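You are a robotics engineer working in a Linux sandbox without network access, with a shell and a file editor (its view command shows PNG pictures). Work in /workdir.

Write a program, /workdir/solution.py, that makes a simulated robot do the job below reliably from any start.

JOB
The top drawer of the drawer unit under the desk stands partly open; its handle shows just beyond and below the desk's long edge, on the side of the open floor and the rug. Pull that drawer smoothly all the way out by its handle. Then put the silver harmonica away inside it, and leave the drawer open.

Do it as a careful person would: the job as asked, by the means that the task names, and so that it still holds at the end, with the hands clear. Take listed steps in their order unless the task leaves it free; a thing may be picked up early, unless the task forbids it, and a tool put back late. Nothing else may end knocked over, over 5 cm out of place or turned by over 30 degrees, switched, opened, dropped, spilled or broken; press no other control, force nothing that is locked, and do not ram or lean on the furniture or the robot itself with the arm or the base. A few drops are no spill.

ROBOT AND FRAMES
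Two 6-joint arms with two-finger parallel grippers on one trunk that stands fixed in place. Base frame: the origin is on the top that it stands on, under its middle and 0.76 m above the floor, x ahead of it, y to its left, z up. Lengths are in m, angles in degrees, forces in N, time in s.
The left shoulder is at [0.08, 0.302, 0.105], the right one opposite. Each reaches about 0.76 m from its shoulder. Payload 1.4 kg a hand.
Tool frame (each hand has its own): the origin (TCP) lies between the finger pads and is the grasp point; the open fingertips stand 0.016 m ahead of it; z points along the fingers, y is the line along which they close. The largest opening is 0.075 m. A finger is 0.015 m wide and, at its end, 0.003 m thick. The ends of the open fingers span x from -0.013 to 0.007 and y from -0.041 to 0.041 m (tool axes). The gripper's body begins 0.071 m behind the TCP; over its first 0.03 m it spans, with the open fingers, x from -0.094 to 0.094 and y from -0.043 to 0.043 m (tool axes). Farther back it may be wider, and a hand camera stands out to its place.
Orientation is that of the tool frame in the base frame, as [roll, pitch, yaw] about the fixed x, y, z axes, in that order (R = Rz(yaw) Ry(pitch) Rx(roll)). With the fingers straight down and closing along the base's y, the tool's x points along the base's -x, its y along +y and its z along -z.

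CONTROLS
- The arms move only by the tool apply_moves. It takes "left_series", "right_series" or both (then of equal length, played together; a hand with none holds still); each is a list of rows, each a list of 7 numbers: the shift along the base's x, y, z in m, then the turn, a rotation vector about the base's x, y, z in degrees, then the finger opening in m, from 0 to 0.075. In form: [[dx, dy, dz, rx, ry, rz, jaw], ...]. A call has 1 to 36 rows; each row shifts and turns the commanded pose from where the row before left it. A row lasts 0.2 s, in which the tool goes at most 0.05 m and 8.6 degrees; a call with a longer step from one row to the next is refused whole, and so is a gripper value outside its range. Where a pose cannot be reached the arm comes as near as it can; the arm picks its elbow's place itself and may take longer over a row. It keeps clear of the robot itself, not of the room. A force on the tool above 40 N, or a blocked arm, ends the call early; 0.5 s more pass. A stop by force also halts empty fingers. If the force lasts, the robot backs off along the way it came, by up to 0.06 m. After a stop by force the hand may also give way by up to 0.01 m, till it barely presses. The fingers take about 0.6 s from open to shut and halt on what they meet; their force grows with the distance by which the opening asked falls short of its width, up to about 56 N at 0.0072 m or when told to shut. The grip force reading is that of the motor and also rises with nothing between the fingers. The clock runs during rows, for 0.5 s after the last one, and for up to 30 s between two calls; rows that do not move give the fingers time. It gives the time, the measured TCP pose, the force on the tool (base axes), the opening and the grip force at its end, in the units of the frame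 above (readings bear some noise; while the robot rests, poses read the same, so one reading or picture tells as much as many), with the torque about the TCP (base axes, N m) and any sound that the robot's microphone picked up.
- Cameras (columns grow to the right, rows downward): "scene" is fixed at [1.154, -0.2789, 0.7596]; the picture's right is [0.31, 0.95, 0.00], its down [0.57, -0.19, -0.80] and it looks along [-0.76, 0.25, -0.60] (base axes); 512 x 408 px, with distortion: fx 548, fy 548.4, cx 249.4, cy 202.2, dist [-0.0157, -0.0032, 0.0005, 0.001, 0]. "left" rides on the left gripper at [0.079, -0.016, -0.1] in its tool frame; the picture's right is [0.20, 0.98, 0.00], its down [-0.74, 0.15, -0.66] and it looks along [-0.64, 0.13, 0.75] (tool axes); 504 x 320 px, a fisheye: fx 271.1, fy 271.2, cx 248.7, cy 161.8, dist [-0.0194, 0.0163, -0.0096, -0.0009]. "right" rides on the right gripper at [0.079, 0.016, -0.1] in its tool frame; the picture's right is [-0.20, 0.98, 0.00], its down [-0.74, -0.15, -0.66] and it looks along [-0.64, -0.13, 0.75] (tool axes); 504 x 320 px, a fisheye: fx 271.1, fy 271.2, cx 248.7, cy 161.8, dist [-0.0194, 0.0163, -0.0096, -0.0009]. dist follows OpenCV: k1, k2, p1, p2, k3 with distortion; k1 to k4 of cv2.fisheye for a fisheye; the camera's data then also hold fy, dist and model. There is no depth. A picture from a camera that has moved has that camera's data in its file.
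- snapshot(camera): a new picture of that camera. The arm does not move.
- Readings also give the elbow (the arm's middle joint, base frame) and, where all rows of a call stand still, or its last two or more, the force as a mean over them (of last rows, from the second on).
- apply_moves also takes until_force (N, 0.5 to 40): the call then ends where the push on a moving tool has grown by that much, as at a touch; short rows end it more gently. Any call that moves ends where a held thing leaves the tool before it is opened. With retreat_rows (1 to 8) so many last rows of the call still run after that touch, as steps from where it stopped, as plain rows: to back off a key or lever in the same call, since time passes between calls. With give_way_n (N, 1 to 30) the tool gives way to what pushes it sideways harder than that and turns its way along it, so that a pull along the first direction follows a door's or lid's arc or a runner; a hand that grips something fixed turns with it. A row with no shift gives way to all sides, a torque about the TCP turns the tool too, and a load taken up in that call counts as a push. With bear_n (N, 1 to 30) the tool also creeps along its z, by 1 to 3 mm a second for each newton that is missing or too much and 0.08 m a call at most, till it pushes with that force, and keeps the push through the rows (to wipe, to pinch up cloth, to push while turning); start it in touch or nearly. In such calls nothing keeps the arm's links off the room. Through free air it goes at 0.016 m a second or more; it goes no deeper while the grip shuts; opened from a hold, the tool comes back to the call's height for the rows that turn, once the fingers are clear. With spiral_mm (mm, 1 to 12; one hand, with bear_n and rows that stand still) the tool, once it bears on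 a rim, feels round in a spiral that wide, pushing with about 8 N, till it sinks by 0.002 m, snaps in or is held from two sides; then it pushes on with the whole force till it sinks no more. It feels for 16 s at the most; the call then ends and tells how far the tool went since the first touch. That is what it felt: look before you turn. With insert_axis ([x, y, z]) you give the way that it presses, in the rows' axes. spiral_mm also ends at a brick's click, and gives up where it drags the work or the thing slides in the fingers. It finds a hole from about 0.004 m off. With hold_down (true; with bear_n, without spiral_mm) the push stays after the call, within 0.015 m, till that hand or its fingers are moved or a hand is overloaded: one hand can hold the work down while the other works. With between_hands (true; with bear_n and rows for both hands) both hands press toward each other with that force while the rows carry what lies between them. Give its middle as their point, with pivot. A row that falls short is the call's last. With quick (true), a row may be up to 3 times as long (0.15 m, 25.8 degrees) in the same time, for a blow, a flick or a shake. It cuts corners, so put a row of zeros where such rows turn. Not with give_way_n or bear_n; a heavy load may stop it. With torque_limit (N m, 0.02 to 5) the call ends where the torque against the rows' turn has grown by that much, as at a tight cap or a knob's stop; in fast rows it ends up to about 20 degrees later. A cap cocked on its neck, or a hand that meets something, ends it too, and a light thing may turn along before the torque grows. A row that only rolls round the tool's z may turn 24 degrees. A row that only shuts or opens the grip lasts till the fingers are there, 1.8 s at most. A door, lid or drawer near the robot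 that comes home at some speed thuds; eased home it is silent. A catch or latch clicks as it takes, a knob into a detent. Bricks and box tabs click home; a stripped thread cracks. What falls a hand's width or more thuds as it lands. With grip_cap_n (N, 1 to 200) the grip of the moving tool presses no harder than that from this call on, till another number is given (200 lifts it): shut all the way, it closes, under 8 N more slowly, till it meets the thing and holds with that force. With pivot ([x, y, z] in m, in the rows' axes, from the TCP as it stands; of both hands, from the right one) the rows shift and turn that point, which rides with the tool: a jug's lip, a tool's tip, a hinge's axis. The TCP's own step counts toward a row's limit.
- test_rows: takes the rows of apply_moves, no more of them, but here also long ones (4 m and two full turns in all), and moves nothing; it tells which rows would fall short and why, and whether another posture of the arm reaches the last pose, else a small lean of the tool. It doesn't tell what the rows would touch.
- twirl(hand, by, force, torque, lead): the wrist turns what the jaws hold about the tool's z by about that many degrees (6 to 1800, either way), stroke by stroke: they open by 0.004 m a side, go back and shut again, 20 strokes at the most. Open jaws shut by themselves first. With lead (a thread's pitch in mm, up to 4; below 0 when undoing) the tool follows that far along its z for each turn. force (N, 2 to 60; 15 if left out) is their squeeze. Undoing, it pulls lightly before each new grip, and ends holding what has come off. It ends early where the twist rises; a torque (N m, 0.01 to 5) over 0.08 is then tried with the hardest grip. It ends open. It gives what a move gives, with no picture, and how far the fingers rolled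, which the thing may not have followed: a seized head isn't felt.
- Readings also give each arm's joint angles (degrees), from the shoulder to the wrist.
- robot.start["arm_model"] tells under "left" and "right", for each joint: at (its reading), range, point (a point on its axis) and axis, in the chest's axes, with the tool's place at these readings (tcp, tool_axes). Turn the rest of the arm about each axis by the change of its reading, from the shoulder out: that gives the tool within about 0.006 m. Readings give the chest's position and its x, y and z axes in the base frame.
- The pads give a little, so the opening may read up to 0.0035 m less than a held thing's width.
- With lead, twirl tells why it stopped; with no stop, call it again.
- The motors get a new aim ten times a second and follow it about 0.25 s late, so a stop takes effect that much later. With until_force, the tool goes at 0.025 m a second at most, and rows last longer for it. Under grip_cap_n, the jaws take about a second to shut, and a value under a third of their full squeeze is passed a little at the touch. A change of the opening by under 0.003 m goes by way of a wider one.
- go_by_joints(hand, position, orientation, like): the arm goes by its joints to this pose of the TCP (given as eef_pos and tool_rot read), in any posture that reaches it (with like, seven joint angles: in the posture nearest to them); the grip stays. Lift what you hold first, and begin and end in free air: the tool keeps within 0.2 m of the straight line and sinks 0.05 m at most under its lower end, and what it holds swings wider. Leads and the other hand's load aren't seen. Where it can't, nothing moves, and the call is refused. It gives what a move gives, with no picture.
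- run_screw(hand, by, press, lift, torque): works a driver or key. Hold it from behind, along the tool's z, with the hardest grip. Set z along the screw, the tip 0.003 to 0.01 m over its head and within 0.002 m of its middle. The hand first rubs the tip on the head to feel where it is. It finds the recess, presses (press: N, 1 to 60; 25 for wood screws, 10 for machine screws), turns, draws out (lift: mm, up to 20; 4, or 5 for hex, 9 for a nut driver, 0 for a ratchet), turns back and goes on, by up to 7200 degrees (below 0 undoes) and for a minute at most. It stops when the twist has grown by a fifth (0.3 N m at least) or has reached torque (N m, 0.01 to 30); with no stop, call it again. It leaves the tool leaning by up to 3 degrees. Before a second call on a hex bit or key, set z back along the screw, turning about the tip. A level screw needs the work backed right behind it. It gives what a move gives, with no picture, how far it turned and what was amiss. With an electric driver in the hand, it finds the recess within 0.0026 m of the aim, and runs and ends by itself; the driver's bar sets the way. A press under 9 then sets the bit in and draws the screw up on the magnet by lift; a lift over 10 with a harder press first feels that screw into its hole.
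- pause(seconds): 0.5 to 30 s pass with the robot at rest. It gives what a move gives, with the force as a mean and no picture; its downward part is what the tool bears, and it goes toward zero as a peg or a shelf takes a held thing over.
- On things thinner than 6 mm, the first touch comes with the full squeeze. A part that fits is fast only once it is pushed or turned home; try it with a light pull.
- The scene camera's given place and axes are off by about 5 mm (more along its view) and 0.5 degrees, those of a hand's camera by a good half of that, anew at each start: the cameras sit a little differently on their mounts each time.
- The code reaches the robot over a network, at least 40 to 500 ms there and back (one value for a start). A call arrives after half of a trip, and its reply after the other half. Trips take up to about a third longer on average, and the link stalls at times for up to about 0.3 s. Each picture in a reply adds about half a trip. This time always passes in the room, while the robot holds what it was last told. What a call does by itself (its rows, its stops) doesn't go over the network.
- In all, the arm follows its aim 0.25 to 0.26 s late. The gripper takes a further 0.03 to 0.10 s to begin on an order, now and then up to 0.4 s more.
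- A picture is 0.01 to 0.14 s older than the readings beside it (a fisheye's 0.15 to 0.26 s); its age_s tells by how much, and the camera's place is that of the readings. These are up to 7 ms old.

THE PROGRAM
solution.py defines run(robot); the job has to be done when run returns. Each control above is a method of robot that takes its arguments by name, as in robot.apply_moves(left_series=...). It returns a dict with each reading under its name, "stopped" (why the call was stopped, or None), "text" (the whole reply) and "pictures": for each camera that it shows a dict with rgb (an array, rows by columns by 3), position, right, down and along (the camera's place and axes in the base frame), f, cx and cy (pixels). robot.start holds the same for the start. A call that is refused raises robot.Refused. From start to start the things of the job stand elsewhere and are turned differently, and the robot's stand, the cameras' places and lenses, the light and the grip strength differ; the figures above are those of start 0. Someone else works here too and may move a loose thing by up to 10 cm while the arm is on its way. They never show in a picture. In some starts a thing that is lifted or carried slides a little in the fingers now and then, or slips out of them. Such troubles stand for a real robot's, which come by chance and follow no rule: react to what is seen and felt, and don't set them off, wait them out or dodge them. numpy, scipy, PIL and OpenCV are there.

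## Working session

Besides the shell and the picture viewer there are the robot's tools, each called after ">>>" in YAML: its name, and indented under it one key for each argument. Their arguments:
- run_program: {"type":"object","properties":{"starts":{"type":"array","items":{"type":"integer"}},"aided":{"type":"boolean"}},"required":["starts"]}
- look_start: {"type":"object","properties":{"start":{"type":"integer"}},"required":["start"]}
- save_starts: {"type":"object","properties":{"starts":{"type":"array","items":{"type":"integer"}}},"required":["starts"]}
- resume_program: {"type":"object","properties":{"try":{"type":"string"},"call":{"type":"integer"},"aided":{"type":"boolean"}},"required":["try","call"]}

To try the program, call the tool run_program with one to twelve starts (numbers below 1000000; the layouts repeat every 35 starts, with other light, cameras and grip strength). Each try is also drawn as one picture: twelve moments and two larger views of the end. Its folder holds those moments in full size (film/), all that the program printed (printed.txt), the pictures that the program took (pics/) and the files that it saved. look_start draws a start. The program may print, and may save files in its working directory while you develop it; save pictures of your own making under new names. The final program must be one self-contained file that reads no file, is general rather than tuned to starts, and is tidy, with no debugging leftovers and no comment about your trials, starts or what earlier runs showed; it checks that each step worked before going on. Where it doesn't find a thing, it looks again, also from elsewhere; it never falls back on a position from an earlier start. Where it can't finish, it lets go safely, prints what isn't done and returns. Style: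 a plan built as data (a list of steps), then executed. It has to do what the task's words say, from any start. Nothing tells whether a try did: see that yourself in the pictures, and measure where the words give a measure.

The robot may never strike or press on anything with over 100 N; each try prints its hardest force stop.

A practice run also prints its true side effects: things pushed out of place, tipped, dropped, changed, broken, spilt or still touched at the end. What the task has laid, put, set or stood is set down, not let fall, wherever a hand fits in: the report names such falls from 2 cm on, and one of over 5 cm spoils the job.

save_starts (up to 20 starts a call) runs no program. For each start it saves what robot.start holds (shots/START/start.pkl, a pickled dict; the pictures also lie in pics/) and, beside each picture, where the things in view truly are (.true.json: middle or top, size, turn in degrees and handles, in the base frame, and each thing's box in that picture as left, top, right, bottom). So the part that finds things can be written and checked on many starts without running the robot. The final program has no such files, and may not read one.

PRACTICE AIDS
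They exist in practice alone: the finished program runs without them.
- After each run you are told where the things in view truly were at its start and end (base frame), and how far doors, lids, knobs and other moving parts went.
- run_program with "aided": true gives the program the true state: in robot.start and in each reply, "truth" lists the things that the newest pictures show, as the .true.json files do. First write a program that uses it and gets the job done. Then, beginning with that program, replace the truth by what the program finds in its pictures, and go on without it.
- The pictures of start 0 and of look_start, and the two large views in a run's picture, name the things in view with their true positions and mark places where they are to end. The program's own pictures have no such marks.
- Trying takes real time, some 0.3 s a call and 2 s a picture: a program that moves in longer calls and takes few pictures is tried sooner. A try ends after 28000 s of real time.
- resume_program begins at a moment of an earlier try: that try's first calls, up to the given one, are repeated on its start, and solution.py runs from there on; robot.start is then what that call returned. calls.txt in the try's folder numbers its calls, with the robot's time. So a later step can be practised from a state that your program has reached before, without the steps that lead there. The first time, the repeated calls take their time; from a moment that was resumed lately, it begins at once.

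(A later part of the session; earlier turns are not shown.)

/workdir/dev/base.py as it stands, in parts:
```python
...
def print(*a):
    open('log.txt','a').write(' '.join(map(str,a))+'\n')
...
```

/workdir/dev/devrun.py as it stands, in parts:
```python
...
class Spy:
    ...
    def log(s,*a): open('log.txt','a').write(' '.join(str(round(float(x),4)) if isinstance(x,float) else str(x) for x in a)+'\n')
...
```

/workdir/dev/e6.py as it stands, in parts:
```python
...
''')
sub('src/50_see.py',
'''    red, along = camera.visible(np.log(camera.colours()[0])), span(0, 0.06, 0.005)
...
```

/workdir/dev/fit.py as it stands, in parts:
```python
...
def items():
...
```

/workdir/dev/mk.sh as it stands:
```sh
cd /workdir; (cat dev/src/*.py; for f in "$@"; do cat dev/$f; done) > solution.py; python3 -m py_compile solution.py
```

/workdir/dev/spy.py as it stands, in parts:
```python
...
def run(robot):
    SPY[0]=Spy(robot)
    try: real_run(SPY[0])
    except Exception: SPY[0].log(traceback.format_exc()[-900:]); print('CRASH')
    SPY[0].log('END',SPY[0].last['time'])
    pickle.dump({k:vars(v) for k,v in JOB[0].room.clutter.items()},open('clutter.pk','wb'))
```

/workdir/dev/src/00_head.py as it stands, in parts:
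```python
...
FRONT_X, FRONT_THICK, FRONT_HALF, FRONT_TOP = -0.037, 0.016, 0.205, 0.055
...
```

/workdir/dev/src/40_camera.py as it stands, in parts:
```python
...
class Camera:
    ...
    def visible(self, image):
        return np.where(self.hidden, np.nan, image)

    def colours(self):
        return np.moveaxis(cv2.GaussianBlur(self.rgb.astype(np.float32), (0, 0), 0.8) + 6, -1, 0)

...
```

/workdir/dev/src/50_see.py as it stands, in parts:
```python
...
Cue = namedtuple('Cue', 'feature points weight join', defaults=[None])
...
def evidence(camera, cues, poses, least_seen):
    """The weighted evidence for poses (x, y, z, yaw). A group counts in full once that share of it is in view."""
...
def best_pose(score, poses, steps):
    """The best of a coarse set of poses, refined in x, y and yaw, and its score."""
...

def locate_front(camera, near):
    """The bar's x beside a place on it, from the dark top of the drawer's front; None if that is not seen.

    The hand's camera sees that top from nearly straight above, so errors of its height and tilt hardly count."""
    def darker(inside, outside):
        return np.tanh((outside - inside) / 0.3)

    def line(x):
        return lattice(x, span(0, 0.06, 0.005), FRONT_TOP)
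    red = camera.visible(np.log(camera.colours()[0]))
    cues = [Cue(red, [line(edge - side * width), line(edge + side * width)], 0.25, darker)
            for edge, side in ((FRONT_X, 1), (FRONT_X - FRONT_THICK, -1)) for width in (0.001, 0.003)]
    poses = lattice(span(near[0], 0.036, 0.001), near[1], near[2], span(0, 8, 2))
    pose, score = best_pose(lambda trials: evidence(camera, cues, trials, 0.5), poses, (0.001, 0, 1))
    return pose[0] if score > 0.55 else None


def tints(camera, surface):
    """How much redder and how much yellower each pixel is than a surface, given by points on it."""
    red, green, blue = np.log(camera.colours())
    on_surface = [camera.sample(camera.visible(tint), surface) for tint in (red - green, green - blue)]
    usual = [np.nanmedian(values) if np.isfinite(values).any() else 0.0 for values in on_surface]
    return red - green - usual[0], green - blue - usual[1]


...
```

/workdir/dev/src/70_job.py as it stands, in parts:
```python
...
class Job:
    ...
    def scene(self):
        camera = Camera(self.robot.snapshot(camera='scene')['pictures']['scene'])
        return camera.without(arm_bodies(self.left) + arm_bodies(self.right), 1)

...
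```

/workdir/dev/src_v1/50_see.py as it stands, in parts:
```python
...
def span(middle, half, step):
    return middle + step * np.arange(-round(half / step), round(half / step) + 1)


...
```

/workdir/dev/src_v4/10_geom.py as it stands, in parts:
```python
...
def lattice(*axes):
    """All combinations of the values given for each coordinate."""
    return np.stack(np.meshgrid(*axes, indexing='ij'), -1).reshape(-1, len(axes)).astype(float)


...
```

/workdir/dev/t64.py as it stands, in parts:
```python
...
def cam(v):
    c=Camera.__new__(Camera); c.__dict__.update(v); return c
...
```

```bash
cd /workdir/dev; python3 - <<'E'
s=open('src/50_see.py').read()
a=s.index('def locate_front'); b=s.index('def tints')
s=s[:a]+'''def locate_front(camera, near):
    """The bar's x beside a place on it, from the top of the drawer's front; None if that is not seen.

    That top is greyer than the wooden floor beside it and, where no lamp is mirrored, dark. The hand's
    camera sees it from nearly straight above, so errors of its height and tilt hardly count."""
    def less(inside, outside):
        return np.tanh(outside - inside)

    def lines(*xs):
        return [lattice(FRONT_X + x, span(0, 0.06, 0.005), FRONT_TOP) for x in xs]
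    red, _, blue = camera.visible(np.log(camera.colours()))
    cues = [Cue((red - blue) / 0.15, lines(-inset, 0.0015), 0.15, less) for inset in span(0.01, 0.008, 0.004)]
    cues += [Cue(red / 0.3, lines(-0.002, 0.002), 0.125, less),
             Cue(red / 0.3, lines(0.002 - FRONT_THICK, -0.002 - FRONT_THICK), 0.125, less)]
    poses = lattice(span(near[0], 0.036, 0.001), near[1], near[2], span(0, 8, 2))
    pose, score = best_pose(lambda trials: evidence(camera, cues, trials, 0.5), poses, (0.001, 0, 1))
    return pose[0] if score > 0.55 else None


'''+s[b:]
open('src/50_see.py','w').write(s)
E
cat > t66.py <<'E'
from t64 import *
rng=np.random.default_rng(1); E=[]
for n,v,H,p in D:
    x=locate_front(cam(v),H+[rng.uniform(-.02,.02),rng.uniform(-.01,.01),0]); E.append(99 if x is None else 1000*(x-H[0]))
print(np.percentile(E,[0,1,5,50,95,99,100]).round(1))
E
python3 t66.py; sh mk.sh devrun.py spy.py; python3 - <<'E'
import subprocess
print(subprocess.run('cd /workdir; python3 dev/brief.py 030 | grep -v start117 | grep -v "front is not" | grep -v "did not get to"| cut -c1-700',shell=True,capture_output=True,text=True).stdout)
E
```

```text
[-6.3 -5.5 -4.8  0.5  6.1  6.8  7.4]
030_start115 : draw 226 False; F -4 0.91; F -4 0.92; draw 33 True; draw -2 True; F -4 0.92; <find_harmonica 36>; scene 39 err [5 -1] -1 sc 2.54 @[0.03, 0.187] -91.0; <hover 39>; G [180 16 11 -7 -0.02 5.5 0.015] gap [11]; fish 44 err [3 9] 0 sc 2.76; TEST left hand would fall short: ro (row 1: the arm would meet the robot's body; short by 0.018 m and 1.0 degrees; no clear postur; G [180 16 11 -7 -0.03 5.5 0.015] gap [13]; fish 49 err [3 10] 1 sc 2.8; TEST left hand would fall short: ro (row 1: the arm would meet the robot's body; short by 0.003 m and 0.0 degrees; another posture; G [180 16 11 -7 -0.03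 5.5 0.015] gap [12]; TEST left hand would fall short: ro (row 1: the arm would meet the robo
   TROUBLE the left arm was stopped (LEFT TOOL; <find_harmonica 71>; scene 74 err [7 -6] -1 sc 2.39 @[0.018, 0.153] -18.0; scene 74 err [7 -6] -1 sc 2.37; scene 74 z -0.27 err [299 -72] -37 sc 1.21; <hover 74>; G [180 0 22 7 -0.01 -9 0.015] gap [25]; fish 79 err [1 9] -1 sc 2.98; G [0 0 11 0 0.03 5.5 0.015] gap [24]; fish 83 err [12 7] 1 sc 2.66; <pick 84>; fish 86 err [12 8] 1 sc 2.99; td [-1 0 0]; w 0.0277; <carry 91>; best_spot [-270 90 -26] 345.0; w 0.0277; <set_down 95>; td [-5 2 1]; w 0.0277; <check 98>; scene 101 z -0.27 err [4 -4] -3 sc 2.96 @[0.296, 0.212, -0.259] 166.0; END 197.6
030_start120 : draw 234 False; F 4 0.91; F 3 0.9; draw 20 True; draw 0 True; F 4 0.92; <find_harmonica 36>; scene 39 err [5 1] -1 sc 2.51 @[0.065, 0.166] -144.0; <hover 39>; G [180 16 0 -14 -0.02 0 0.015] gap [17]; fish 44 err [-8 -12] 2 sc 2.87; G [180 16 0 -14 0 0 0.015] gap [17]; fish 48 err [-5 -10] 3 sc 2.89; <pick 49>; fish 51 err [-5 -10] 3 sc 2.93; td [-1 -1 5]; w 0.0284; <carry 56>; best_spot [-270 90 -26] 135.0; w 0.0284; <set_down 60>; td [-1 -1 12]; w 0.0282; <check 64>; scene 67 z -0.27 err [4 4] 2 sc 2.83 @[0.301, 0.313, -0.259] -49.0; END 145.2
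030_start122 : draw 225 False; F 2 0.66; F 0 0.59; draw 36 True; draw -2 True; F 1 0.71; <find_harmonica 36>; scene 39 err [7 -4] 0 sc 2.39 @[-0.025, 0.211] 151.0; <hover 39>; G [0 0 -11 -7 0.03 14.5 0.015] gap [18]; fish 45 err [-17 -10] 0 sc 3.01; G [0 0 -11 0 0.01 14.5 0.015] gap [21]; fish 49 err [-20 -11] 0 sc 3.03; <pick 50>; fish 52 err [-17 -12] -2 sc 2.96; td [0 0 5]; w 0.0278; <carry 57>; best_spot [-195 -15 -26] 315.0; w 0.0277; <set_down 61>; td [-2 1 5]; w 0.0277; <check 64>; scene 67 z -0.27 err [8 -2] 0 sc 2.68 @[0.378, 0.117, -0.259] -46.0; END 140.5
030_start124 : draw 176 False; F 2 0.88; F 1 0.87; draw 77 True; draw -2 True; F 2 0.88; <find_harmonica 36>; scene 39 err [237 -35] -18 sc 1.49 @[-0.034, 0.137] 16.0; fish 42 err [-136 158] -25 sc 1.62; fish 45 err [-8 4] 5 sc 2.88; <hover 45>; G [180 0 0 0 0 0 0.015] gap [28]; fish 50 err [-7 5] 5 sc 3.33; <pick 51>; fish 53 err [-8 5] 6 sc 3.24; td [-1 0 2]; w 0.0277; <carry 58>; best_spot [-270 90 -26] 135.0; w 0.0277; <set_down 61>; td [-1 2 2]; w 0.0277; <check 64>; scene 67 z -0.27 err [-3 -2] -3 sc 3.16 @[0.355, 0.219, -0.259] 131.0; END 136.8
030_start129 : draw 222 False; F -5 0.93; F -5 0.91; draw 33 True; draw -4 True; F -4 0.93; <find_harmonica 37>; scene 40 err [13 -5] 1 sc 2.37 @[0.098, 0.178] -146.0; <hover 40>; G [0 0 22 7 0.03 11 0.015] gap [25]; fish 45 err [104 51] 61 sc 1.48 @[0.055, 0.11] -148.0
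   TROUBLE it is not where it was seen before; <find_harmonica 47>; scene 50 err [2 -7] -6 sc 2.41; scene 50 err [2 -7] -6 sc 2.5; scene 50 z -0.27 err [264 -29] 89 sc 1.19; <hover 50>; G [0 -8 11 0 0 5.5 0.015] gap [24]; fish 55 err [-1 11] 0 sc 2.81; G [0 -8 11 7 0 5.5 0.015] gap [19]; fish 59 err [-1 13] 0 sc 2.95; <pick 60>; fish 62 err [0 10] 0 sc 2.86; td [-1 1 -1]; w 0.0275; <carry 67>; best_spot [-195 15 -26] 75.0; w 0.0275; <set_down 70>; td [-4 -2 -1]; w 0.0275; <check 73>; scene 76 z -0.27 err [-2 -1] -1 sc 2.95 @[0.372, 0.14, -0.259] -105.0; END 145.1
```

```bash
cd /workdir; python3 - <<'E'
import glob,re,numpy as np
S={'fish':[], 'scene0':[], 'scene1':[]}
for d in sorted(glob.glob('runs/0[23][0-9]_*/')):
    tag=''
    for l in open(d+'log.txt'):
        if not l.startswith(' '): tag=l.split()[0]
        if 'locate_handle' in l:
            w=l.split(); sc=float(w[-2])
            if tag=='grip_handle': S['fish'].append((sc,d[5:-1],w[2]))
            elif w[1]=='scene': S['scene0' if tag=='find_handle' else 'scene1'].append((sc,d[5:-1],w[2],tag))
for k,v in S.items(): v.sort(); print(k,len(v),v[:6],'median',v[len(v)//2][0])
E
```

```text
fish 156 [(1.21, '030_start117', '10'), (1.23, '021_start15', '9'), (1.26, '028_start83', '9'), (1.26, '030_start122', '10'), (1.3, '023_start3', '10'), (1.3, '027_start83', '9')] median 1.66
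scene0 65 [(1.12, '024_start51', '1', 'find_handle'), (1.13, '030_start117', '2', 'find_handle'), (1.23, '021_start7', '1', 'find_handle'), (1.23, '022_start19', '2', 'find_handle'), (1.23, '024_start46', '1', 'find_handle'), (1.24, '029_start111', '1', 'find_handle')] median 1.43
scene1 202 [(1.32, '030_start122', '30', 'ease_to_stop'), (1.36, '023_start2', '30', 'ease_to_stop'), (1.41, '026_start72', '30', 'ease_to_stop'), (1.43, '022_start24', '31', 'ease_to_stop'), (1.45, '025_start55', '31', 'ease_to_stop'), (1.45, '027_start83', '57', 'ease_to_stop')] median 1.71
```

>>> run_program:
  starts: [117,122,151,153,156]
  aided: true

```text
start 117: the program ran to its end; ended at 132 s after 67 calls; force stops 0; side effects: none; picture: runs/031_start117/film.png
truly, at the start (base frame, m): top pedestal drawer middle [0.137, 0.17, -0.257], slid to 0.21 (shut 0.0, open 0.455); harmonica middle [-0.017, 0.171, 0.011], turned 3.0 degrees; top pedestal drawer inside top [0.077, 0.17, -0.27], turned 90.0 degrees; sticky notes middle [0.242, 0.07, -0.265], turned 96.0 degrees; memory stick middle [0.228, 0.257, -0.266], turned 145.0 degrees; pen middle [-0.11, 0.0, 0.005], turned -84.0 degrees; echo pedal footswitch middle [-0.094, 0.385, 0.046], slid to -0.0 (shut 0.0, open 0.002); coiled cable middle [0.109, 0.117, -0.263], turned 92.0 degrees; pencil middle [-0.15, 0.02, 0.004], turned -96.0 degrees
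truly, at the end (base frame, m): top pedestal drawer middle [0.382, 0.17, -0.257], slid to 0.455 (shut 0.0, open 0.455); harmonica middle [0.427, 0.16, -0.259], turned 117.0 degrees; top pedestal drawer inside top [0.322, 0.17, -0.27], turned 90.0 degrees; echo pedal footswitch middle [-0.094, 0.385, 0.046], slid to -0.0 (shut 0.0, open 0.002); echo pedal middle [-0.13, 0.385, 0.018], turned 90.0 degrees; wireless headphones middle [-0.165, 0.62, 0.037], turned 100.0 degrees; drive pedal footswitch middle [-0.094, 0.265, 0.046], slid to -0.0 (shut 0.0, open 0.002); echo mix knob middle [-0.166, 0.402, 0.043], turned to 135.0 degrees (shut 0.0, open 270.0); space key middle [0.619, -0.654, 0.009], slid to -0.0 (shut 0.0, open 0.002); echo time knob middle [-0.166, 0.368, 0.043], turned to 135.0 degrees (shut 0.0, open 270.0); computer mouse middle [0.353, -0.693, 0.023], turned -172.0 degrees
truly, parts that move: top pedestal drawer slides from 0 (shut) to 455 (open) mm: 210 at the start, 210 to 455 on the way, 455 at the end; echo pedal footswitch slides from 0 (shut) to 2 (open) mm: -0 at the start, -0 to -0 on the way, -0 at the end; forward arrow key slides from 0 (shut) to 2 (open) mm: -0 at the start, -0 to -0 on the way, -0 at the end; down arrow key slides from 0 (shut) to 2 (open) mm: -0 at the start, -0 to -0 on the way, -0 at the end; back arrow key slides from 0 (shut) to 2 (open) mm: -0 at the start, -0 to -0 on the way, -0 at the end; menu key slides from 0 (shut) to 2 (open) mm: -0 at the start, -0 to -0 on the way, -0 at the end; second alt key slides from 0 (shut) to 2 (open) mm: -0 at the start, -0 to -0 on the way, -0 at the end; second shift key slides from 0 (shut) to 2 (open) mm: -0 at the start, -0 to -0 on the way, -0 at the end
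Done: the drawer is all the way out and the harmonica lies in it.

start 122: the program ran to its end; ended at 142 s after 67 calls; force stops 0; side effects: none; picture: runs/031_start122/film.png
truly, at the start (base frame, m): top pedestal drawer middle [0.087, 0.12, -0.257], slid to 0.21 (shut 0.0, open 0.455); harmonica middle [-0.025, 0.211, 0.011], turned 151.0 degrees; top pedestal drawer inside top [0.027, 0.12, -0.27], turned 90.0 degrees; sticky notes middle [0.192, 0.02, -0.265], turned 96.0 degrees; memory stick middle [0.178, 0.207, -0.266], turned 145.0 degrees; coiled cable middle [0.059, 0.067, -0.263], turned 92.0 degrees
truly, at the end (base frame, m): top pedestal drawer middle [0.332, 0.12, -0.257], slid to 0.455 (shut 0.0, open 0.455); harmonica middle [0.382, 0.116, -0.259], turned -46.0 degrees; top pedestal drawer inside top [0.272, 0.12, -0.27], turned 90.0 degrees; echo pedal footswitch middle [-0.144, 0.335, 0.046], slid to -0.0 (shut 0.0, open 0.002)
truly, parts that move: top pedestal drawer slides from 0 (shut) to 455 (open) mm: 210 at the start, 210 to 455 on the way, 455 at the end; echo pedal footswitch slides from 0 (shut) to 2 (open) mm: -0 at the start, -0 to -0 on the way, -0 at the end; drive pedal footswitch slides from 0 (shut) to 2 (open) mm: -0 at the start, -0 to -0 on the way, -0 at the end; drive gain knob turns from 0 (shut) to 270 (open) degrees: 135 at the start, 135 to 135 on the way, 135 at the end; drive tone knob turns from 0 (shut) to 270 (open) degrees: 135 at the start, 135 to 135 on the way, 135 at the end; echo time knob turns from 0 (shut) to 270 (open) degrees: 135 at the start, 135 to 135 on the way, 135 at the end; echo mix knob turns from 0 (shut) to 270 (open) degrees: 135 at the start, 135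 to 135 on the way, 135 at the end
Done: the drawer is all the way out and the harmonica lies in it.

start 151: the program ran to its end; ended at 206 s after 102 calls; force stops 0; side effects: none; picture: runs/031_start151/film.png
truly, at the start (base frame, m): top pedestal drawer middle [0.087, 0.22, -0.257], slid to 0.21 (shut 0.0, open 0.455); harmonica middle [0.085, 0.157, 0.011], turned -35.0 degrees; top pedestal drawer inside top [0.027, 0.22, -0.27], turned 90.0 degrees; forward arrow key middle [0.435, -0.614, 0.009], slid to -0.0 (shut 0.0, open 0.002); down arrow key middle [0.453, -0.613, 0.009], slid to -0.0 (shut 0.0, open 0.002); back arrow key middle [0.471, -0.611, 0.009], slid to -0.0 (shut 0.0, open 0.002); menu key middle [0.49, -0.61, 0.009], slid to -0.0 (shut 0.0, open 0.002); second alt key middle [0.51, -0.608, 0.009], slid to -0.0 (shut 0.0, open 0.002); second shift key middle [0.443, -0.632, 0.01], slid to -0.0 (shut 0.0, open 0.002); up arrow key middle [0.468, -0.63, 0.01], slid to -0.0 (shut 0.0, open 0.002); slash key middle [0.487, -0.628, 0.01], slid to -0.0 (shut 0.0, open 0.002); full stop key middle [0.505, -0.627, 0.01], slid to -0.0 (shut 0.0, open 0.002); comma key middle [0.523, -0.626, 0.01], slid to -0.0 (shut 0.0, open 0.002); space key middle [0.57, -0.604, 0.009], slid to -0.0 (shut 0.0, open 0.002); computer mouse middle [0.303, -0.643, 0.023], turned -172.0 degrees; enter key middle [0.449, -0.65, 0.012], slid to -0.0 (shut 0.0, open 0.002)
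truly, at the end (base frame, m): 
truly, parts that move: top pedestal drawer slides from 0 (shut) to 455 (open) mm: 210 at the start, 210 to 455 on the way, 455 at the end; forward arrow key slides from 0 (shut) to 2 (open) mm: -0 at the start, -0 to -0 on the way, -0 at the end; down arrow key slides from 0 (shut) to 2 (open) mm: -0 at the start, -0 to -0 on the way, -0 at the end; back arrow key slides from 0 (shut) to 2 (open) mm: -0 at the start, -0 to -0 on the way, -0 at the end; menu key slides from 0 (shut) to 2 (open) mm: -0 at the start, -0 to -0 on the way, -0 at the end; second alt key slides from 0 (shut) to 2 (open) mm: -0 at the start, -0 to -0 on the way, -0 at the end; second shift key slides from 0 (shut) to 2 (open) mm: -0 at the start, -0 to -0 on the way, -0 at the end; up arrow key slides from 0 (shut) to 2 (open) mm: -0 at the start, -0 to -0 on the way, -0 at the end
Could not reach over the harmonica: it is not where it was seen before.
Could not carry the harmonica into the drawer: the left arm was stopped (stopped in row 20 (left hand): the held thing left the tool; the commanded pose is now the measured one).
Done: the drawer is all the way out and the harmonica lies in it.

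start 153: the program ran to its end; ended at 159 s after 94 calls; force stops 0; side effects: none; picture: runs/031_start153/film.png
truly, at the start (base frame, m): top pedestal drawer middle [0.087, 0.12, -0.257], slid to 0.21 (shut 0.0, open 0.455); harmonica middle [0.114, 0.165, 0.011], turned 26.0 degrees; top pedestal drawer inside top [0.027, 0.12, -0.27], turned 90.0 degrees; forward arrow key middle [0.435, -0.714, 0.009], slid to -0.0 (shut 0.0, open 0.002); down arrow key middle [0.453, -0.713, 0.009], slid to -0.0 (shut 0.0, open 0.002); back arrow key middle [0.471, -0.711, 0.009], slid to -0.0 (shut 0.0, open 0.002); menu key middle [0.49, -0.71, 0.009], slid to -0.0 (shut 0.0, open 0.002); second alt key middle [0.51, -0.708, 0.009], slid to -0.0 (shut 0.0, open 0.002)
truly, at the end (base frame, m): top pedestal drawer middle [0.332, 0.12, -0.257], slid to 0.455 (shut 0.0, open 0.455); harmonica middle [0.317, 0.21, -0.259], turned 168.0 degrees; top pedestal drawer inside top [0.272, 0.12, -0.27], turned 90.0 degrees; forward arrow key middle [0.435, -0.714, 0.009], slid to -0.0 (shut 0.0, open 0.002); down arrow key middle [0.453, -0.713, 0.009], slid to -0.0 (shut 0.0, open 0.002); back arrow key middle [0.471, -0.711, 0.009], slid to -0.0 (shut 0.0, open 0.002); echo pedal footswitch middle [-0.144, 0.335, 0.046], slid to -0.0 (shut 0.0, open 0.002); menu key middle [0.49, -0.71, 0.009], slid to -0.0 (shut 0.0, open 0.002); second alt key middle [0.51, -0.708, 0.009], slid to -0.0 (shut 0.0, open 0.002); wireless headphones middle [-0.215, 0.57, 0.037], turned 100.0 degrees
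truly, parts that move: top pedestal drawer slides from 0 (shut) to 455 (open) mm: 210 at the start, 210 to 455 on the way, 455 at the end; forward arrow key slides from 0 (shut) to 2 (open) mm: -0 at the start, -0 to -0 on the way, -0 at the end; down arrow key slides from 0 (shut) to 2 (open) mm: -0 at the start, -0 to -0 on the way, -0 at the end; back arrow key slides from 0 (shut) to 2 (open) mm: -0 at the start, -0 to -0 on the way, -0 at the end; menu key slides from 0 (shut) to 2 (open) mm: -0 at the start, -0 to -0 on the way, -0 at the end; second alt key slides from 0 (shut) to 2 (open) mm: -0 at the start, -0 to -0 on the way, -0 at the end; drive gain knob turns from 0 (shut) to 270 (open) degrees: 135 at the start, 135 to 135 on the way, 135 at the end; drive tone knob turns from 0 (shut) to 270 (open) degrees: 135 at the start, 135 to 135 on the way, 135 at the end
Could not reach over the harmonica: it is not where it was seen before.
Done: the drawer is all the way out and the harmonica lies in it.

start 156: the program ran to its end; ended at 112 s after 61 calls; force stops 0; side effects: none; picture: runs/031_start156/film.png
truly, at the start (base frame, m): top pedestal drawer middle [0.087, 0.12, -0.257], slid to 0.21 (shut 0.0, open 0.455); harmonica middle [0.072, 0.117, 0.011], turned -56.0 degrees; top pedestal drawer inside top [0.027, 0.12, -0.27], turned 90.0 degrees; forward arrow key middle [0.435, -0.714, 0.009], slid to -0.0 (shut 0.0, open 0.002); down arrow key middle [0.453, -0.713, 0.009], slid to -0.0 (shut 0.0, open 0.002); back arrow key middle [0.471, -0.711, 0.009], slid to -0.0 (shut 0.0, open 0.002); menu key middle [0.49, -0.71, 0.009], slid to -0.0 (shut 0.0, open 0.002); second alt key middle [0.51, -0.708, 0.009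], slid to -0.0 (shut 0.0, open 0.002)
truly, at the end (base frame, m): top pedestal drawer middle [0.332, 0.12, -0.257], slid to 0.455 (shut 0.0, open 0.455); harmonica middle [0.304, 0.216, -0.259], turned -46.0 degrees; top pedestal drawer inside top [0.272, 0.12, -0.27], turned 90.0 degrees; forward arrow key middle [0.435, -0.714, 0.009], slid to -0.0 (shut 0.0, open 0.002); down arrow key middle [0.453, -0.713, 0.009], slid to -0.0 (shut 0.0, open 0.002); back arrow key middle [0.471, -0.711, 0.009], slid to -0.0 (shut 0.0, open 0.002); menu key middle [0.49, -0.71, 0.009], slid to -0.0 (shut 0.0, open 0.002); second alt key middle [0.51, -0.708, 0.009], slid to -0.0 (shut 0.0, open 0.002)
truly, parts that move: top pedestal drawer slides from 0 (shut) to 455 (open) mm: 210 at the start, 210 to 455 on the way, 455 at the end; forward arrow key slides from 0 (shut) to 2 (open) mm: -0 at the start, -0 to -0 on the way, -0 at the end; down arrow key slides from 0 (shut) to 2 (open) mm: -0 at the start, -0 to -0 on the way, -0 at the end; back arrow key slides from 0 (shut) to 2 (open) mm: -0 at the start, -0 to -0 on the way, -0 at the end; menu key slides from 0 (shut) to 2 (open) mm: -0 at the start, -0 to -0 on the way, -0 at the end; second alt key slides from 0 (shut) to 2 (open) mm: -0 at the start, -0 to -0 on the way, -0 at the end; drive gain knob turns from 0 (shut) to 270 (open) degrees: 135 at the start, 135 to 135 on the way, 135 at the end; drive tone knob turns from 0 (shut) to 270 (open) degrees: 135 at the start, 135 to 135 on the way, 135 at the end
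Done: the drawer is all the way out and the harmonica lies in it.
```

```bash
cd /workdir; python3 dev/brief.py 031 | grep -A2 start151 | cut -c1-900; grep -h locate_front runs/031_start1{17,22}/log.txt
```

```text
031_start151 : draw 235 False; F 1 0.95; F -1 0.93; draw 21 True; draw -1 True; F 0 0.95; <find_harmonica 36>; scene 39 err [-2 3] -1 sc 2.55 @[0.085, 0.157] -35.0; <hover 39>; G [180 -8 11 0 -0.01 5.5 0.015] gap [27]; fish 44 err [53 0] 82 sc 1.3 @[-0.001, 0.193] -35.0
   TROUBLE it is not where it was seen before; <find_harmonica 46>; scene 49 err [1 -1] 3 sc 2.56; scene 49 err [1 -1] 2 sc 2.58; scene 49 z -0.27 err [316 -21] -27 sc 1.15; <hover 49>; G [0 8 22 -7 0.01 11 0.015] gap [21]; fish 54 err [-19 -7] 0 sc 2.76; G [0 8 22 0 0 11 0.015] gap [27]; fish 58 err [-19 -7] 0 sc 2.73; <pick 59>; fish 61 err [-21 -5] -3 sc 2.76; td [0 -1 2]; w 0.0279; <carry 66>; best_spot [-315 90 -26] 345.0; STOP 68 LEFT TOOL
   TROUBLE the left arm was stopped (LEFT TOOL; <find_harmonica 71>; scene 74 err [2 -2] -3 sc 2.41 @[-0.023, 0.165] 35.0; scene 74 err [3 -2] -2 sc 2.44; scene 74 z -0.27 err [338 7] 83 sc 1.15; <hover 74>; G [180 0 11 0 -0.01 5.5 0.015] gap [25]; fish 80 err [-16 -12] 1 sc 2.74; G [180 0 11 0 -0.01 5.5 0.015] gap [28]; fish 84 err [-16 -10] -1 sc 2.67; <pick 85>; fish 87 err [-15 -14] 1 sc 2.8; td [0 0 2]; w 0.0274; <carry 92>; best_spot [-285 90 -26] 150.0; w 0.0274; <set_down 96>; td [-9 5 -1]; w 0.0274; <check 99>; scene 102 z -0.27 err [-3 2] -2 sc 2.5 @[0.275, 0.319, -0.259] 151.0; END 205.9
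   locate_front 20 4 0.84
   locate_front 22 6 0.81
   locate_front 33 4 0.86
   locate_front 20 2 0.87
   locate_front 22 1 0.85
   locate_front 33 3 0.9
```

View /workdir/runs/031_start151/film.png

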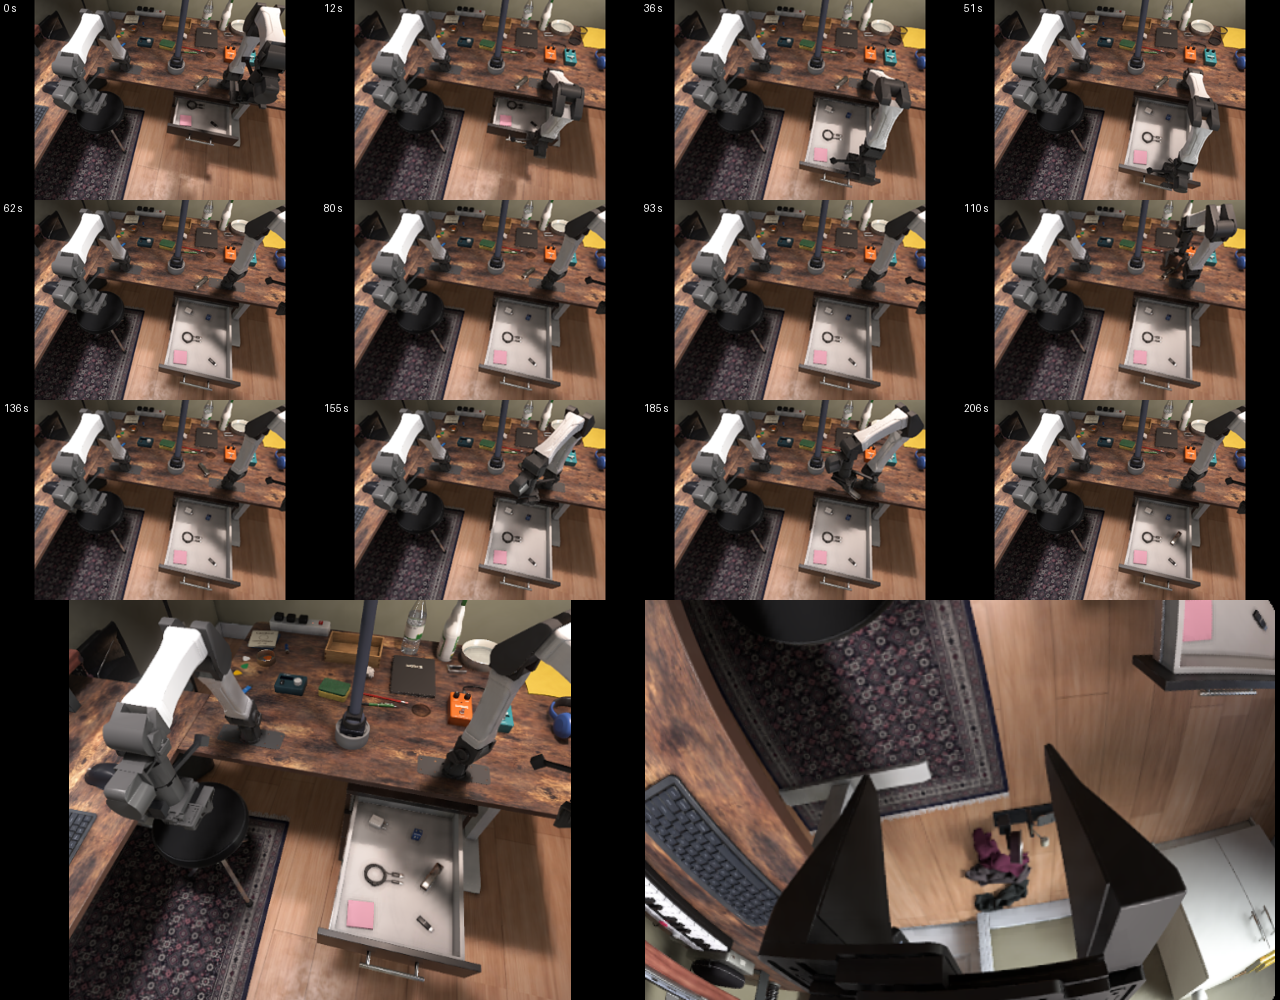

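```bash
cd /workdir; sh dev/mk.sh; cp -r dev/src dev/src_v5; grep -n "truth\|pickle\|open(\|SPY" solution.py; wc solution.py; awk 'length>120' solution.py
```

```text
 1271  7369 62177 solution.py
```

>>> run_program:
  starts: [141,143,154,160,162]

```text
start 141: the program ran to its end; ended at 113 s after 60 calls; force stops 0; side effects: none; picture: runs/032_start141/film.png
truly, at the start (base frame, m): top pedestal drawer middle [0.137, 0.22, -0.257], slid to 0.21 (shut 0.0, open 0.455); harmonica middle [0.106, 0.051, 0.011], turned -178.0 degrees; top pedestal drawer inside top [0.077, 0.22, -0.27], turned 90.0 degrees; forward arrow key middle [0.485, -0.614, 0.009], slid to -0.0 (shut 0.0, open 0.002); down arrow key middle [0.503, -0.613, 0.009], slid to -0.0 (shut 0.0, open 0.002); back arrow key middle [0.521, -0.611, 0.009], slid to -0.0 (shut 0.0, open 0.002); menu key middle [0.54, -0.61, 0.009], slid to -0.0 (shut 0.0, open 0.002); computer mouse middle [0.353, -0.643, 0.023], turned -172.0 degrees; second shift key middle [0.493, -0.632, 0.01], slid to -0.0 (shut 0.0, open 0.002); second alt key middle [0.56, -0.608, 0.009], slid to -0.0 (shut 0.0, open 0.002); up arrow key middle [0.518, -0.63, 0.01], slid to -0.0 (shut 0.0, open 0.002); slash key middle [0.537, -0.628, 0.01], slid to -0.0 (shut 0.0, open 0.002); mouse button middle [0.365, -0.666, 0.034], slid to -0.0 (shut 0.0, open 0.001); full stop key middle [0.555, -0.627, 0.01], slid to -0.0 (shut 0.0, open 0.002); enter key middle [0.499, -0.65, 0.012], slid to -0.0 (shut 0.0, open 0.002); comma key middle [0.573, -0.626, 0.01], slid to -0.0 (shut 0.0, open 0.002)
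truly, at the end (base frame, m): top pedestal drawer middle [0.382, 0.22, -0.257], slid to 0.455 (shut 0.0, open 0.455); harmonica middle [0.326, 0.314, -0.259], turned 165.0 degrees; top pedestal drawer inside top [0.322, 0.22, -0.27], turned 90.0 degrees; forward arrow key middle [0.485, -0.614, 0.009], slid to -0.0 (shut 0.0, open 0.002); down arrow key middle [0.503, -0.613, 0.009], slid to -0.0 (shut 0.0, open 0.002); back arrow key middle [0.521, -0.611, 0.009], slid to -0.0 (shut 0.0, open 0.002); menu key middle [0.54, -0.61, 0.009], slid to -0.0 (shut 0.0, open 0.002); computer mouse middle [0.353, -0.643, 0.023], turned -172.0 degrees; second shift key middle [0.493, -0.632, 0.01], slid to -0.0 (shut 0.0, open 0.002); second alt key middle [0.56, -0.608, 0.009], slid to -0.0 (shut 0.0, open 0.002); up arrow key middle [0.518, -0.63, 0.01], slid to -0.0 (shut 0.0, open 0.002); slash key middle [0.537, -0.628, 0.01], slid to -0.0 (shut 0.0, open 0.002); mouse button middle [0.365, -0.666, 0.034], slid to -0.0 (shut 0.0, open 0.001); full stop key middle [0.555, -0.627, 0.01], slid to -0.0 (shut 0.0, open 0.002); enter key middle [0.499, -0.65, 0.012], slid to -0.0 (shut 0.0, open 0.002); comma key middle [0.573, -0.626, 0.01], slid to -0.0 (shut 0.0, open 0.002)
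truly, parts that move: top pedestal drawer slides from 0 (shut) to 455 (open) mm: 210 at the start, 210 to 455 on the way, 455 at the end; forward arrow key slides from 0 (shut) to 2 (open) mm: -0 at the start, -0 to -0 on the way, -0 at the end; down arrow key slides from 0 (shut) to 2 (open) mm: -0 at the start, -0 to -0 on the way, -0 at the end; back arrow key slides from 0 (shut) to 2 (open) mm: -0 at the start, -0 to -0 on the way, -0 at the end; menu key slides from 0 (shut) to 2 (open) mm: -0 at the start, -0 to -0 on the way, -0 at the end; second shift key slides from 0 (shut) to 2 (open) mm: -0 at the start, -0 to -0 on the way, -0 at the end; second alt key slides from 0 (shut) to 2 (open) mm: -0 at the start, -0 to -0 on the way, -0 at the end; up arrow key slides from 0 (shut) to 2 (open) mm: -0 at the start, -0 to -0 on the way, -0 at the end
Done: the drawer is all the way out and the harmonica lies in it.

start 143: the program ran to its end; ended at 163 s after 67 calls; force stops 0; side effects: none; picture: runs/032_start143/film.png
truly, at the start (base frame, m): top pedestal drawer middle [0.087, 0.22, -0.257], slid to 0.21 (shut 0.0, open 0.455); harmonica middle [-0.011, 0.113, 0.011], turned 129.0 degrees; top pedestal drawer inside top [0.027, 0.22, -0.27], turned 90.0 degrees; memory stick middle [0.178, 0.307, -0.266], turned 145.0 degrees; sticky notes middle [0.192, 0.12, -0.265], turned 96.0 degrees; pen middle [-0.16, 0.05, 0.005], turned -84.0 degrees
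truly, at the end (base frame, m): top pedestal drawer middle [0.332, 0.22, -0.257], slid to 0.455 (shut 0.0, open 0.455); harmonica middle [0.251, 0.312, -0.259], turned -80.0 degrees; top pedestal drawer inside top [0.272, 0.22, -0.27], turned 90.0 degrees; second alt key middle [0.51, -0.609, 0.009], slid to -0.0 (shut 0.0, open 0.002); space key middle [0.569, -0.604, 0.009], slid to -0.0 (shut 0.0, open 0.002); comma key middle [0.523, -0.626, 0.01], slid to -0.0 (shut 0.0, open 0.002); letter m key middle [0.541, -0.624, 0.01], slid to -0.0 (shut 0.0, open 0.002); letter n key middle [0.559, -0.623, 0.01], slid to -0.0 (shut 0.0, open 0.002); alt key middle [0.629, -0.599, 0.009], slid to -0.0 (shut 0.0, open 0.002); echo pedal footswitch middle [-0.144, 0.435, 0.046], slid to -0.0 (shut 0.0, open 0.002); sys key middle [0.649, -0.598, 0.009], slid to -0.0 (shut 0.0, open 0.002); letter k key middle [0.533, -0.643, 0.012], slid to -0.0 (shut 0.0, open 0.002); letter c key middle [0.614, -0.619, 0.01], slid to -0.0 (shut 0.0, open 0.002); fn key middle [0.667, -0.596, 0.009], slid to -0.0 (shut 0.0, open 0.002); letter x key middle [0.632, -0.617, 0.01], slid to -0.0 (shut 0.0, open 0.002); letter z key middle [0.651, -0.616, 0.01], slid to -0.0 (shut 0.0, open 0.002)
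truly, parts that move: top pedestal drawer slides from 0 (shut) to 455 (open) mm: 210 at the start, 210 to 455 on the way, 455 at the end; menu key slides from 0 (shut) to 2 (open) mm: -0 at the start, -0 to -0 on the way, -0 at the end; back arrow key slides from 0 (shut) to 2 (open) mm: -0 at the start, -0 to -0 on the way, -0 at the end; second alt key slides from 0 (shut) to 2 (open) mm: -0 at the start, -0 to -0 on the way, -0 at the end; down arrow key slides from 0 (shut) to 2 (open) mm: -0 at the start, -0 to -0 on the way, -0 at the end; forward arrow key slides from 0 (shut) to 2 (open) mm: -0 at the start, -0 to -0 on the way, -0 at the end; space key slides from 0 (shut) to 2 (open) mm: -0 at the start, -0 to -0 on the way, -0 at the end; slash key slides from 0 (shut) to 2 (open) mm: -0 at the start, -0 to -0 on the way, -0 at the end
Done: the drawer is all the way out and the harmonica lies in it.

start 154: the program ran to its end; ended at 120 s after 64 calls; force stops 0; side effects: none; picture: runs/032_start154/film.png
truly, at the start (base frame, m): top pedestal drawer middle [0.087, 0.22, -0.257], slid to 0.21 (shut 0.0, open 0.455); harmonica middle [0.098, 0.16, 0.011], turned 16.0 degrees; top pedestal drawer inside top [0.027, 0.22, -0.27], turned 90.0 degrees; forward arrow key middle [0.435, -0.614, 0.009], slid to -0.0 (shut 0.0, open 0.002); down arrow key middle [0.453, -0.613, 0.009], slid to -0.0 (shut 0.0, open 0.002); back arrow key middle [0.471, -0.611, 0.009], slid to -0.0 (shut 0.0, open 0.002); menu key middle [0.49, -0.61, 0.009], slid to -0.0 (shut 0.0, open 0.002); second alt key middle [0.51, -0.608, 0.009], slid to -0.0 (shut 0.0, open 0.002); second shift key middle [0.443, -0.632, 0.01], slid to -0.0 (shut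 0.0, open 0.002); up arrow key middle [0.468, -0.63, 0.01], slid to -0.0 (shut 0.0, open 0.002); slash key middle [0.487, -0.628, 0.01], slid to -0.0 (shut 0.0, open 0.002); full stop key middle [0.505, -0.627, 0.01], slid to -0.0 (shut 0.0, open 0.002); comma key middle [0.523, -0.626, 0.01], slid to -0.0 (shut 0.0, open 0.002); space key middle [0.57, -0.604, 0.009], slid to -0.0 (shut 0.0, open 0.002); computer mouse middle [0.303, -0.643, 0.023], turned -172.0 degrees; enter key middle [0.449, -0.65, 0.012], slid to -0.0 (shut 0.0, open 0.002)
truly, at the end (base frame, m): top pedestal drawer middle [0.332, 0.22, -0.257], slid to 0.455 (shut 0.0, open 0.455); harmonica middle [0.282, 0.31, -0.259], turned -19.0 degrees; top pedestal drawer inside top [0.272, 0.22, -0.27], turned 90.0 degrees; forward arrow key middle [0.435, -0.614, 0.009], slid to -0.0 (shut 0.0, open 0.002); down arrow key middle [0.453, -0.613, 0.009], slid to -0.0 (shut 0.0, open 0.002); back arrow key middle [0.471, -0.611, 0.009], slid to -0.0 (shut 0.0, open 0.002); menu key middle [0.49, -0.61, 0.009], slid to -0.0 (shut 0.0, open 0.002); second alt key middle [0.51, -0.608, 0.009], slid to -0.0 (shut 0.0, open 0.002); second shift key middle [0.443, -0.632, 0.01], slid to -0.0 (shut 0.0, open 0.002); up arrow key middle [0.468, -0.63, 0.01], slid to -0.0 (shut 0.0, open 0.002); slash key middle [0.487, -0.628, 0.01], slid to -0.0 (shut 0.0, open 0.002); full stop key middle [0.505, -0.627, 0.01], slid to -0.0 (shut 0.0, open 0.002); comma key middle [0.523, -0.626, 0.01], slid to -0.0 (shut 0.0, open 0.002); space key middle [0.57, -0.604, 0.009], slid to -0.0 (shut 0.0, open 0.002); computer mouse middle [0.303, -0.643, 0.023], turned -172.0 degrees; enter key middle [0.449, -0.65, 0.012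], slid to -0.0 (shut 0.0, open 0.002)
truly, parts that move: top pedestal drawer slides from 0 (shut) to 455 (open) mm: 210 at the start, 210 to 455 on the way, 455 at the end; forward arrow key slides from 0 (shut) to 2 (open) mm: -0 at the start, -0 to -0 on the way, -0 at the end; down arrow key slides from 0 (shut) to 2 (open) mm: -0 at the start, -0 to -0 on the way, -0 at the end; back arrow key slides from 0 (shut) to 2 (open) mm: -0 at the start, -0 to -0 on the way, -0 at the end; menu key slides from 0 (shut) to 2 (open) mm: -0 at the start, -0 to -0 on the way, -0 at the end; second alt key slides from 0 (shut) to 2 (open) mm: -0 at the start, -0 to -0 on the way, -0 at the end; second shift key slides from 0 (shut) to 2 (open) mm: -0 at the start, -0 to -0 on the way, -0 at the end; up arrow key slides from 0 (shut) to 2 (open) mm: -0 at the start, -0 to -0 on the way, -0 at the end
Done: the drawer is all the way out and the harmonica lies in it.

start 160: the program ran to its end; ended at 121 s after 61 calls; force stops 0; side effects: none; picture: runs/032_start160/film.png
truly, at the start (base frame, m): top pedestal drawer middle [0.087, 0.22, -0.257], slid to 0.21 (shut 0.0, open 0.455); harmonica middle [0.054, 0.114, 0.011], turned -139.0 degrees; top pedestal drawer inside top [0.027, 0.22, -0.27], turned 90.0 degrees; forward arrow key middle [0.435, -0.614, 0.009], slid to -0.0 (shut 0.0, open 0.002); down arrow key middle [0.453, -0.613, 0.009], slid to -0.0 (shut 0.0, open 0.002); back arrow key middle [0.471, -0.611, 0.009], slid to -0.0 (shut 0.0, open 0.002); menu key middle [0.49, -0.61, 0.009], slid to -0.0 (shut 0.0, open 0.002); second alt key middle [0.51, -0.608, 0.009], slid to -0.0 (shut 0.0, open 0.002); second shift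 key middle [0.443, -0.632, 0.01], slid to -0.0 (shut 0.0, open 0.002); up arrow key middle [0.468, -0.63, 0.01], slid to -0.0 (shut 0.0, open 0.002); slash key middle [0.487, -0.628, 0.01], slid to -0.0 (shut 0.0, open 0.002); full stop key middle [0.505, -0.627, 0.01], slid to -0.0 (shut 0.0, open 0.002); comma key middle [0.523, -0.626, 0.01], slid to -0.0 (shut 0.0, open 0.002); space key middle [0.57, -0.604, 0.009], slid to -0.0 (shut 0.0, open 0.002); enter key middle [0.449, -0.65, 0.012], slid to -0.0 (shut 0.0, open 0.002); computer mouse middle [0.303, -0.643, 0.023], turned -172.0 degrees
truly, at the end (base frame, m): top pedestal drawer middle [0.332, 0.22, -0.257], slid to 0.455 (shut 0.0, open 0.455); harmonica middle [0.408, 0.203, -0.254], turned -60.0 degrees; top pedestal drawer inside top [0.272, 0.22, -0.27], turned 90.0 degrees; forward arrow key middle [0.435, -0.614, 0.009], slid to -0.0 (shut 0.0, open 0.002); down arrow key middle [0.453, -0.613, 0.009], slid to -0.0 (shut 0.0, open 0.002); back arrow key middle [0.471, -0.611, 0.009], slid to -0.0 (shut 0.0, open 0.002); menu key middle [0.49, -0.61, 0.009], slid to -0.0 (shut 0.0, open 0.002); second alt key middle [0.51, -0.608, 0.009], slid to -0.0 (shut 0.0, open 0.002); second shift key middle [0.443, -0.632, 0.01], slid to -0.0 (shut 0.0, open 0.002); up arrow key middle [0.468, -0.63, 0.01], slid to -0.0 (shut 0.0, open 0.002); slash key middle [0.487, -0.628, 0.01], slid to -0.0 (shut 0.0, open 0.002); full stop key middle [0.505, -0.627, 0.01], slid to -0.0 (shut 0.0, open 0.002); comma key middle [0.523, -0.626, 0.01], slid to -0.0 (shut 0.0, open 0.002); space key middle [0.57, -0.604, 0.009], slid to -0.0 (shut 0.0, open 0.002); enter key middle [0.449, -0.65, 0.012], slid to -0.0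 (shut 0.0, open 0.002); computer mouse middle [0.303, -0.643, 0.023], turned -172.0 degrees
truly, parts that move: top pedestal drawer slides from 0 (shut) to 455 (open) mm: 210 at the start, 210 to 455 on the way, 455 at the end; forward arrow key slides from 0 (shut) to 2 (open) mm: -0 at the start, -0 to -0 on the way, -0 at the end; down arrow key slides from 0 (shut) to 2 (open) mm: -0 at the start, -0 to -0 on the way, -0 at the end; back arrow key slides from 0 (shut) to 2 (open) mm: -0 at the start, -0 to -0 on the way, -0 at the end; menu key slides from 0 (shut) to 2 (open) mm: -0 at the start, -0 to -0 on the way, -0 at the end; second alt key slides from 0 (shut) to 2 (open) mm: -0 at the start, -0 to -0 on the way, -0 at the end; second shift key slides from 0 (shut) to 2 (open) mm: -0 at the start, -0 to -0 on the way, -0 at the end; up arrow key slides from 0 (shut) to 2 (open) mm: -0 at the start, -0 to -0 on the way, -0 at the end
Done: the drawer is all the way out and the harmonica lies in it.

start 162: the program ran to its end; ended at 125 s after 60 calls; force stops 0; side effects: none; picture: runs/032_start162/film.png
truly, at the start (base frame, m): top pedestal drawer middle [0.137, 0.17, -0.257], slid to 0.21 (shut 0.0, open 0.455); harmonica middle [0.098, 0.044, 0.011], turned 71.0 degrees; top pedestal drawer inside top [0.077, 0.17, -0.27], turned 90.0 degrees; forward arrow key middle [0.485, -0.664, 0.009], slid to -0.0 (shut 0.0, open 0.002); down arrow key middle [0.503, -0.663, 0.009], slid to -0.0 (shut 0.0, open 0.002); back arrow key middle [0.521, -0.661, 0.009], slid to -0.0 (shut 0.0, open 0.002); menu key middle [0.54, -0.66, 0.009], slid to -0.0 (shut 0.0, open 0.002); computer mouse middle [0.353, -0.693, 0.023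], turned -172.0 degrees; second alt key middle [0.56, -0.658, 0.009], slid to -0.0 (shut 0.0, open 0.002); second shift key middle [0.493, -0.682, 0.01], slid to -0.0 (shut 0.0, open 0.002); up arrow key middle [0.518, -0.68, 0.01], slid to -0.0 (shut 0.0, open 0.002); slash key middle [0.537, -0.678, 0.01], slid to -0.0 (shut 0.0, open 0.002); full stop key middle [0.555, -0.677, 0.01], slid to -0.0 (shut 0.0, open 0.002); enter key middle [0.499, -0.7, 0.012], slid to -0.0 (shut 0.0, open 0.002); mouse button middle [0.365, -0.716, 0.034], slid to -0.0 (shut 0.0, open 0.001); drive pedal middle [-0.13, 0.265, 0.018], turned 90.0 degrees
truly, at the end (base frame, m): top pedestal drawer middle [0.382, 0.17, -0.257], slid to 0.455 (shut 0.0, open 0.455); harmonica middle [0.369, 0.259, -0.259], turned -136.0 degrees; top pedestal drawer inside top [0.322, 0.17, -0.27], turned 90.0 degrees; forward arrow key middle [0.485, -0.664, 0.009], slid to -0.0 (shut 0.0, open 0.002); down arrow key middle [0.503, -0.663, 0.009], slid to -0.0 (shut 0.0, open 0.002); back arrow key middle [0.521, -0.661, 0.009], slid to -0.0 (shut 0.0, open 0.002); echo pedal middle [-0.13, 0.385, 0.018], turned 90.0 degrees; menu key middle [0.54, -0.66, 0.009], slid to -0.0 (shut 0.0, open 0.002); wireless headphones middle [-0.165, 0.62, 0.037], turned 100.0 degrees; second alt key middle [0.56, -0.658, 0.009], slid to -0.0 (shut 0.0, open 0.002); computer mouse middle [0.353, -0.693, 0.023], turned -172.0 degrees; second shift key middle [0.493, -0.682, 0.01], slid to -0.0 (shut 0.0, open 0.002); up arrow key middle [0.518, -0.68, 0.01], slid to -0.0 (shut 0.0, open 0.002); slash key middle [0.537, -0.678, 0.01], slid to -0.0 (shut 0.0, open 0.002); full stop key middle [0.555, -0.677, 0.01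], slid to -0.0 (shut 0.0, open 0.002); echo mix knob middle [-0.166, 0.402, 0.043], turned to 135.0 degrees (shut 0.0, open 270.0)
truly, parts that move: top pedestal drawer slides from 0 (shut) to 455 (open) mm: 210 at the start, 210 to 455 on the way, 455 at the end; forward arrow key slides from 0 (shut) to 2 (open) mm: -0 at the start, -0 to -0 on the way, -0 at the end; down arrow key slides from 0 (shut) to 2 (open) mm: -0 at the start, -0 to -0 on the way, -0 at the end; back arrow key slides from 0 (shut) to 2 (open) mm: -0 at the start, -0 to -0 on the way, -0 at the end; menu key slides from 0 (shut) to 2 (open) mm: -0 at the start, -0 to -0 on the way, -0 at the end; second alt key slides from 0 (shut) to 2 (open) mm: -0 at the start, -0 to -0 on the way, -0 at the end; second shift key slides from 0 (shut) to 2 (open) mm: -0 at the start, -0 to -0 on the way, -0 at the end; up arrow key slides from 0 (shut) to 2 (open) mm: -0 at the start, -0 to -0 on the way, -0 at the end
Done: the drawer is all the way out and the harmonica lies in it.
```

```bash
cd /workdir; ls runs/032_start160 runs/032_start160/pics | tr '\n' ' '; python3 - <<'E'
import glob,cv2,numpy as np
fs=sorted(glob.glob('/workdir/runs/032_start160/pics/*scene.png'))
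ims=[cv2.resize(cv2.imread(f)[170:408,220:460],None,fx=2,fy=2,interpolation=cv2.INTER_CUBIC) for f in (fs[-3],fs[-1])]
cv2.imwrite('/workdir/dev/v.png',np.hstack(ims))
E
tail -12 runs/032_start160/calls.txt | cut -c1-200
```

```text
runs/032_start160: calls.txt film film.png pics printed.txt solution.py  runs/032_start160/pics: 000_left.json 000_left.png 000_right.json 000_right.png 000_scene.json 000_scene.png 001_scene.json 001_scene.png 006_left.json 006_left.png 008_left.json 008_left.png 010_left.json 010_left.png 023_left.json 023_left.png 026_left.json 026_left.png 037_scene.json 037_scene.png 041_left.json 041_left.png 044_scene.json 044_scene.png 047_scene.json 047_scene.png 054_left.json 054_left.png 057_left.json 057_left.png 076_scene.json 076_scene.png 50 90.1 s apply_moves
51 92.5 s apply_moves
52 94.6 s apply_moves
53 97.8 s test_rows
54 103.8 s apply_moves
55 108.1 s apply_moves
56 111.4 s apply_moves
57 112.9 s apply_moves
58 116.3 s apply_moves
59 116.5 s test_rows
60 120.7 s apply_moves
61 120.8 s snapshot
```

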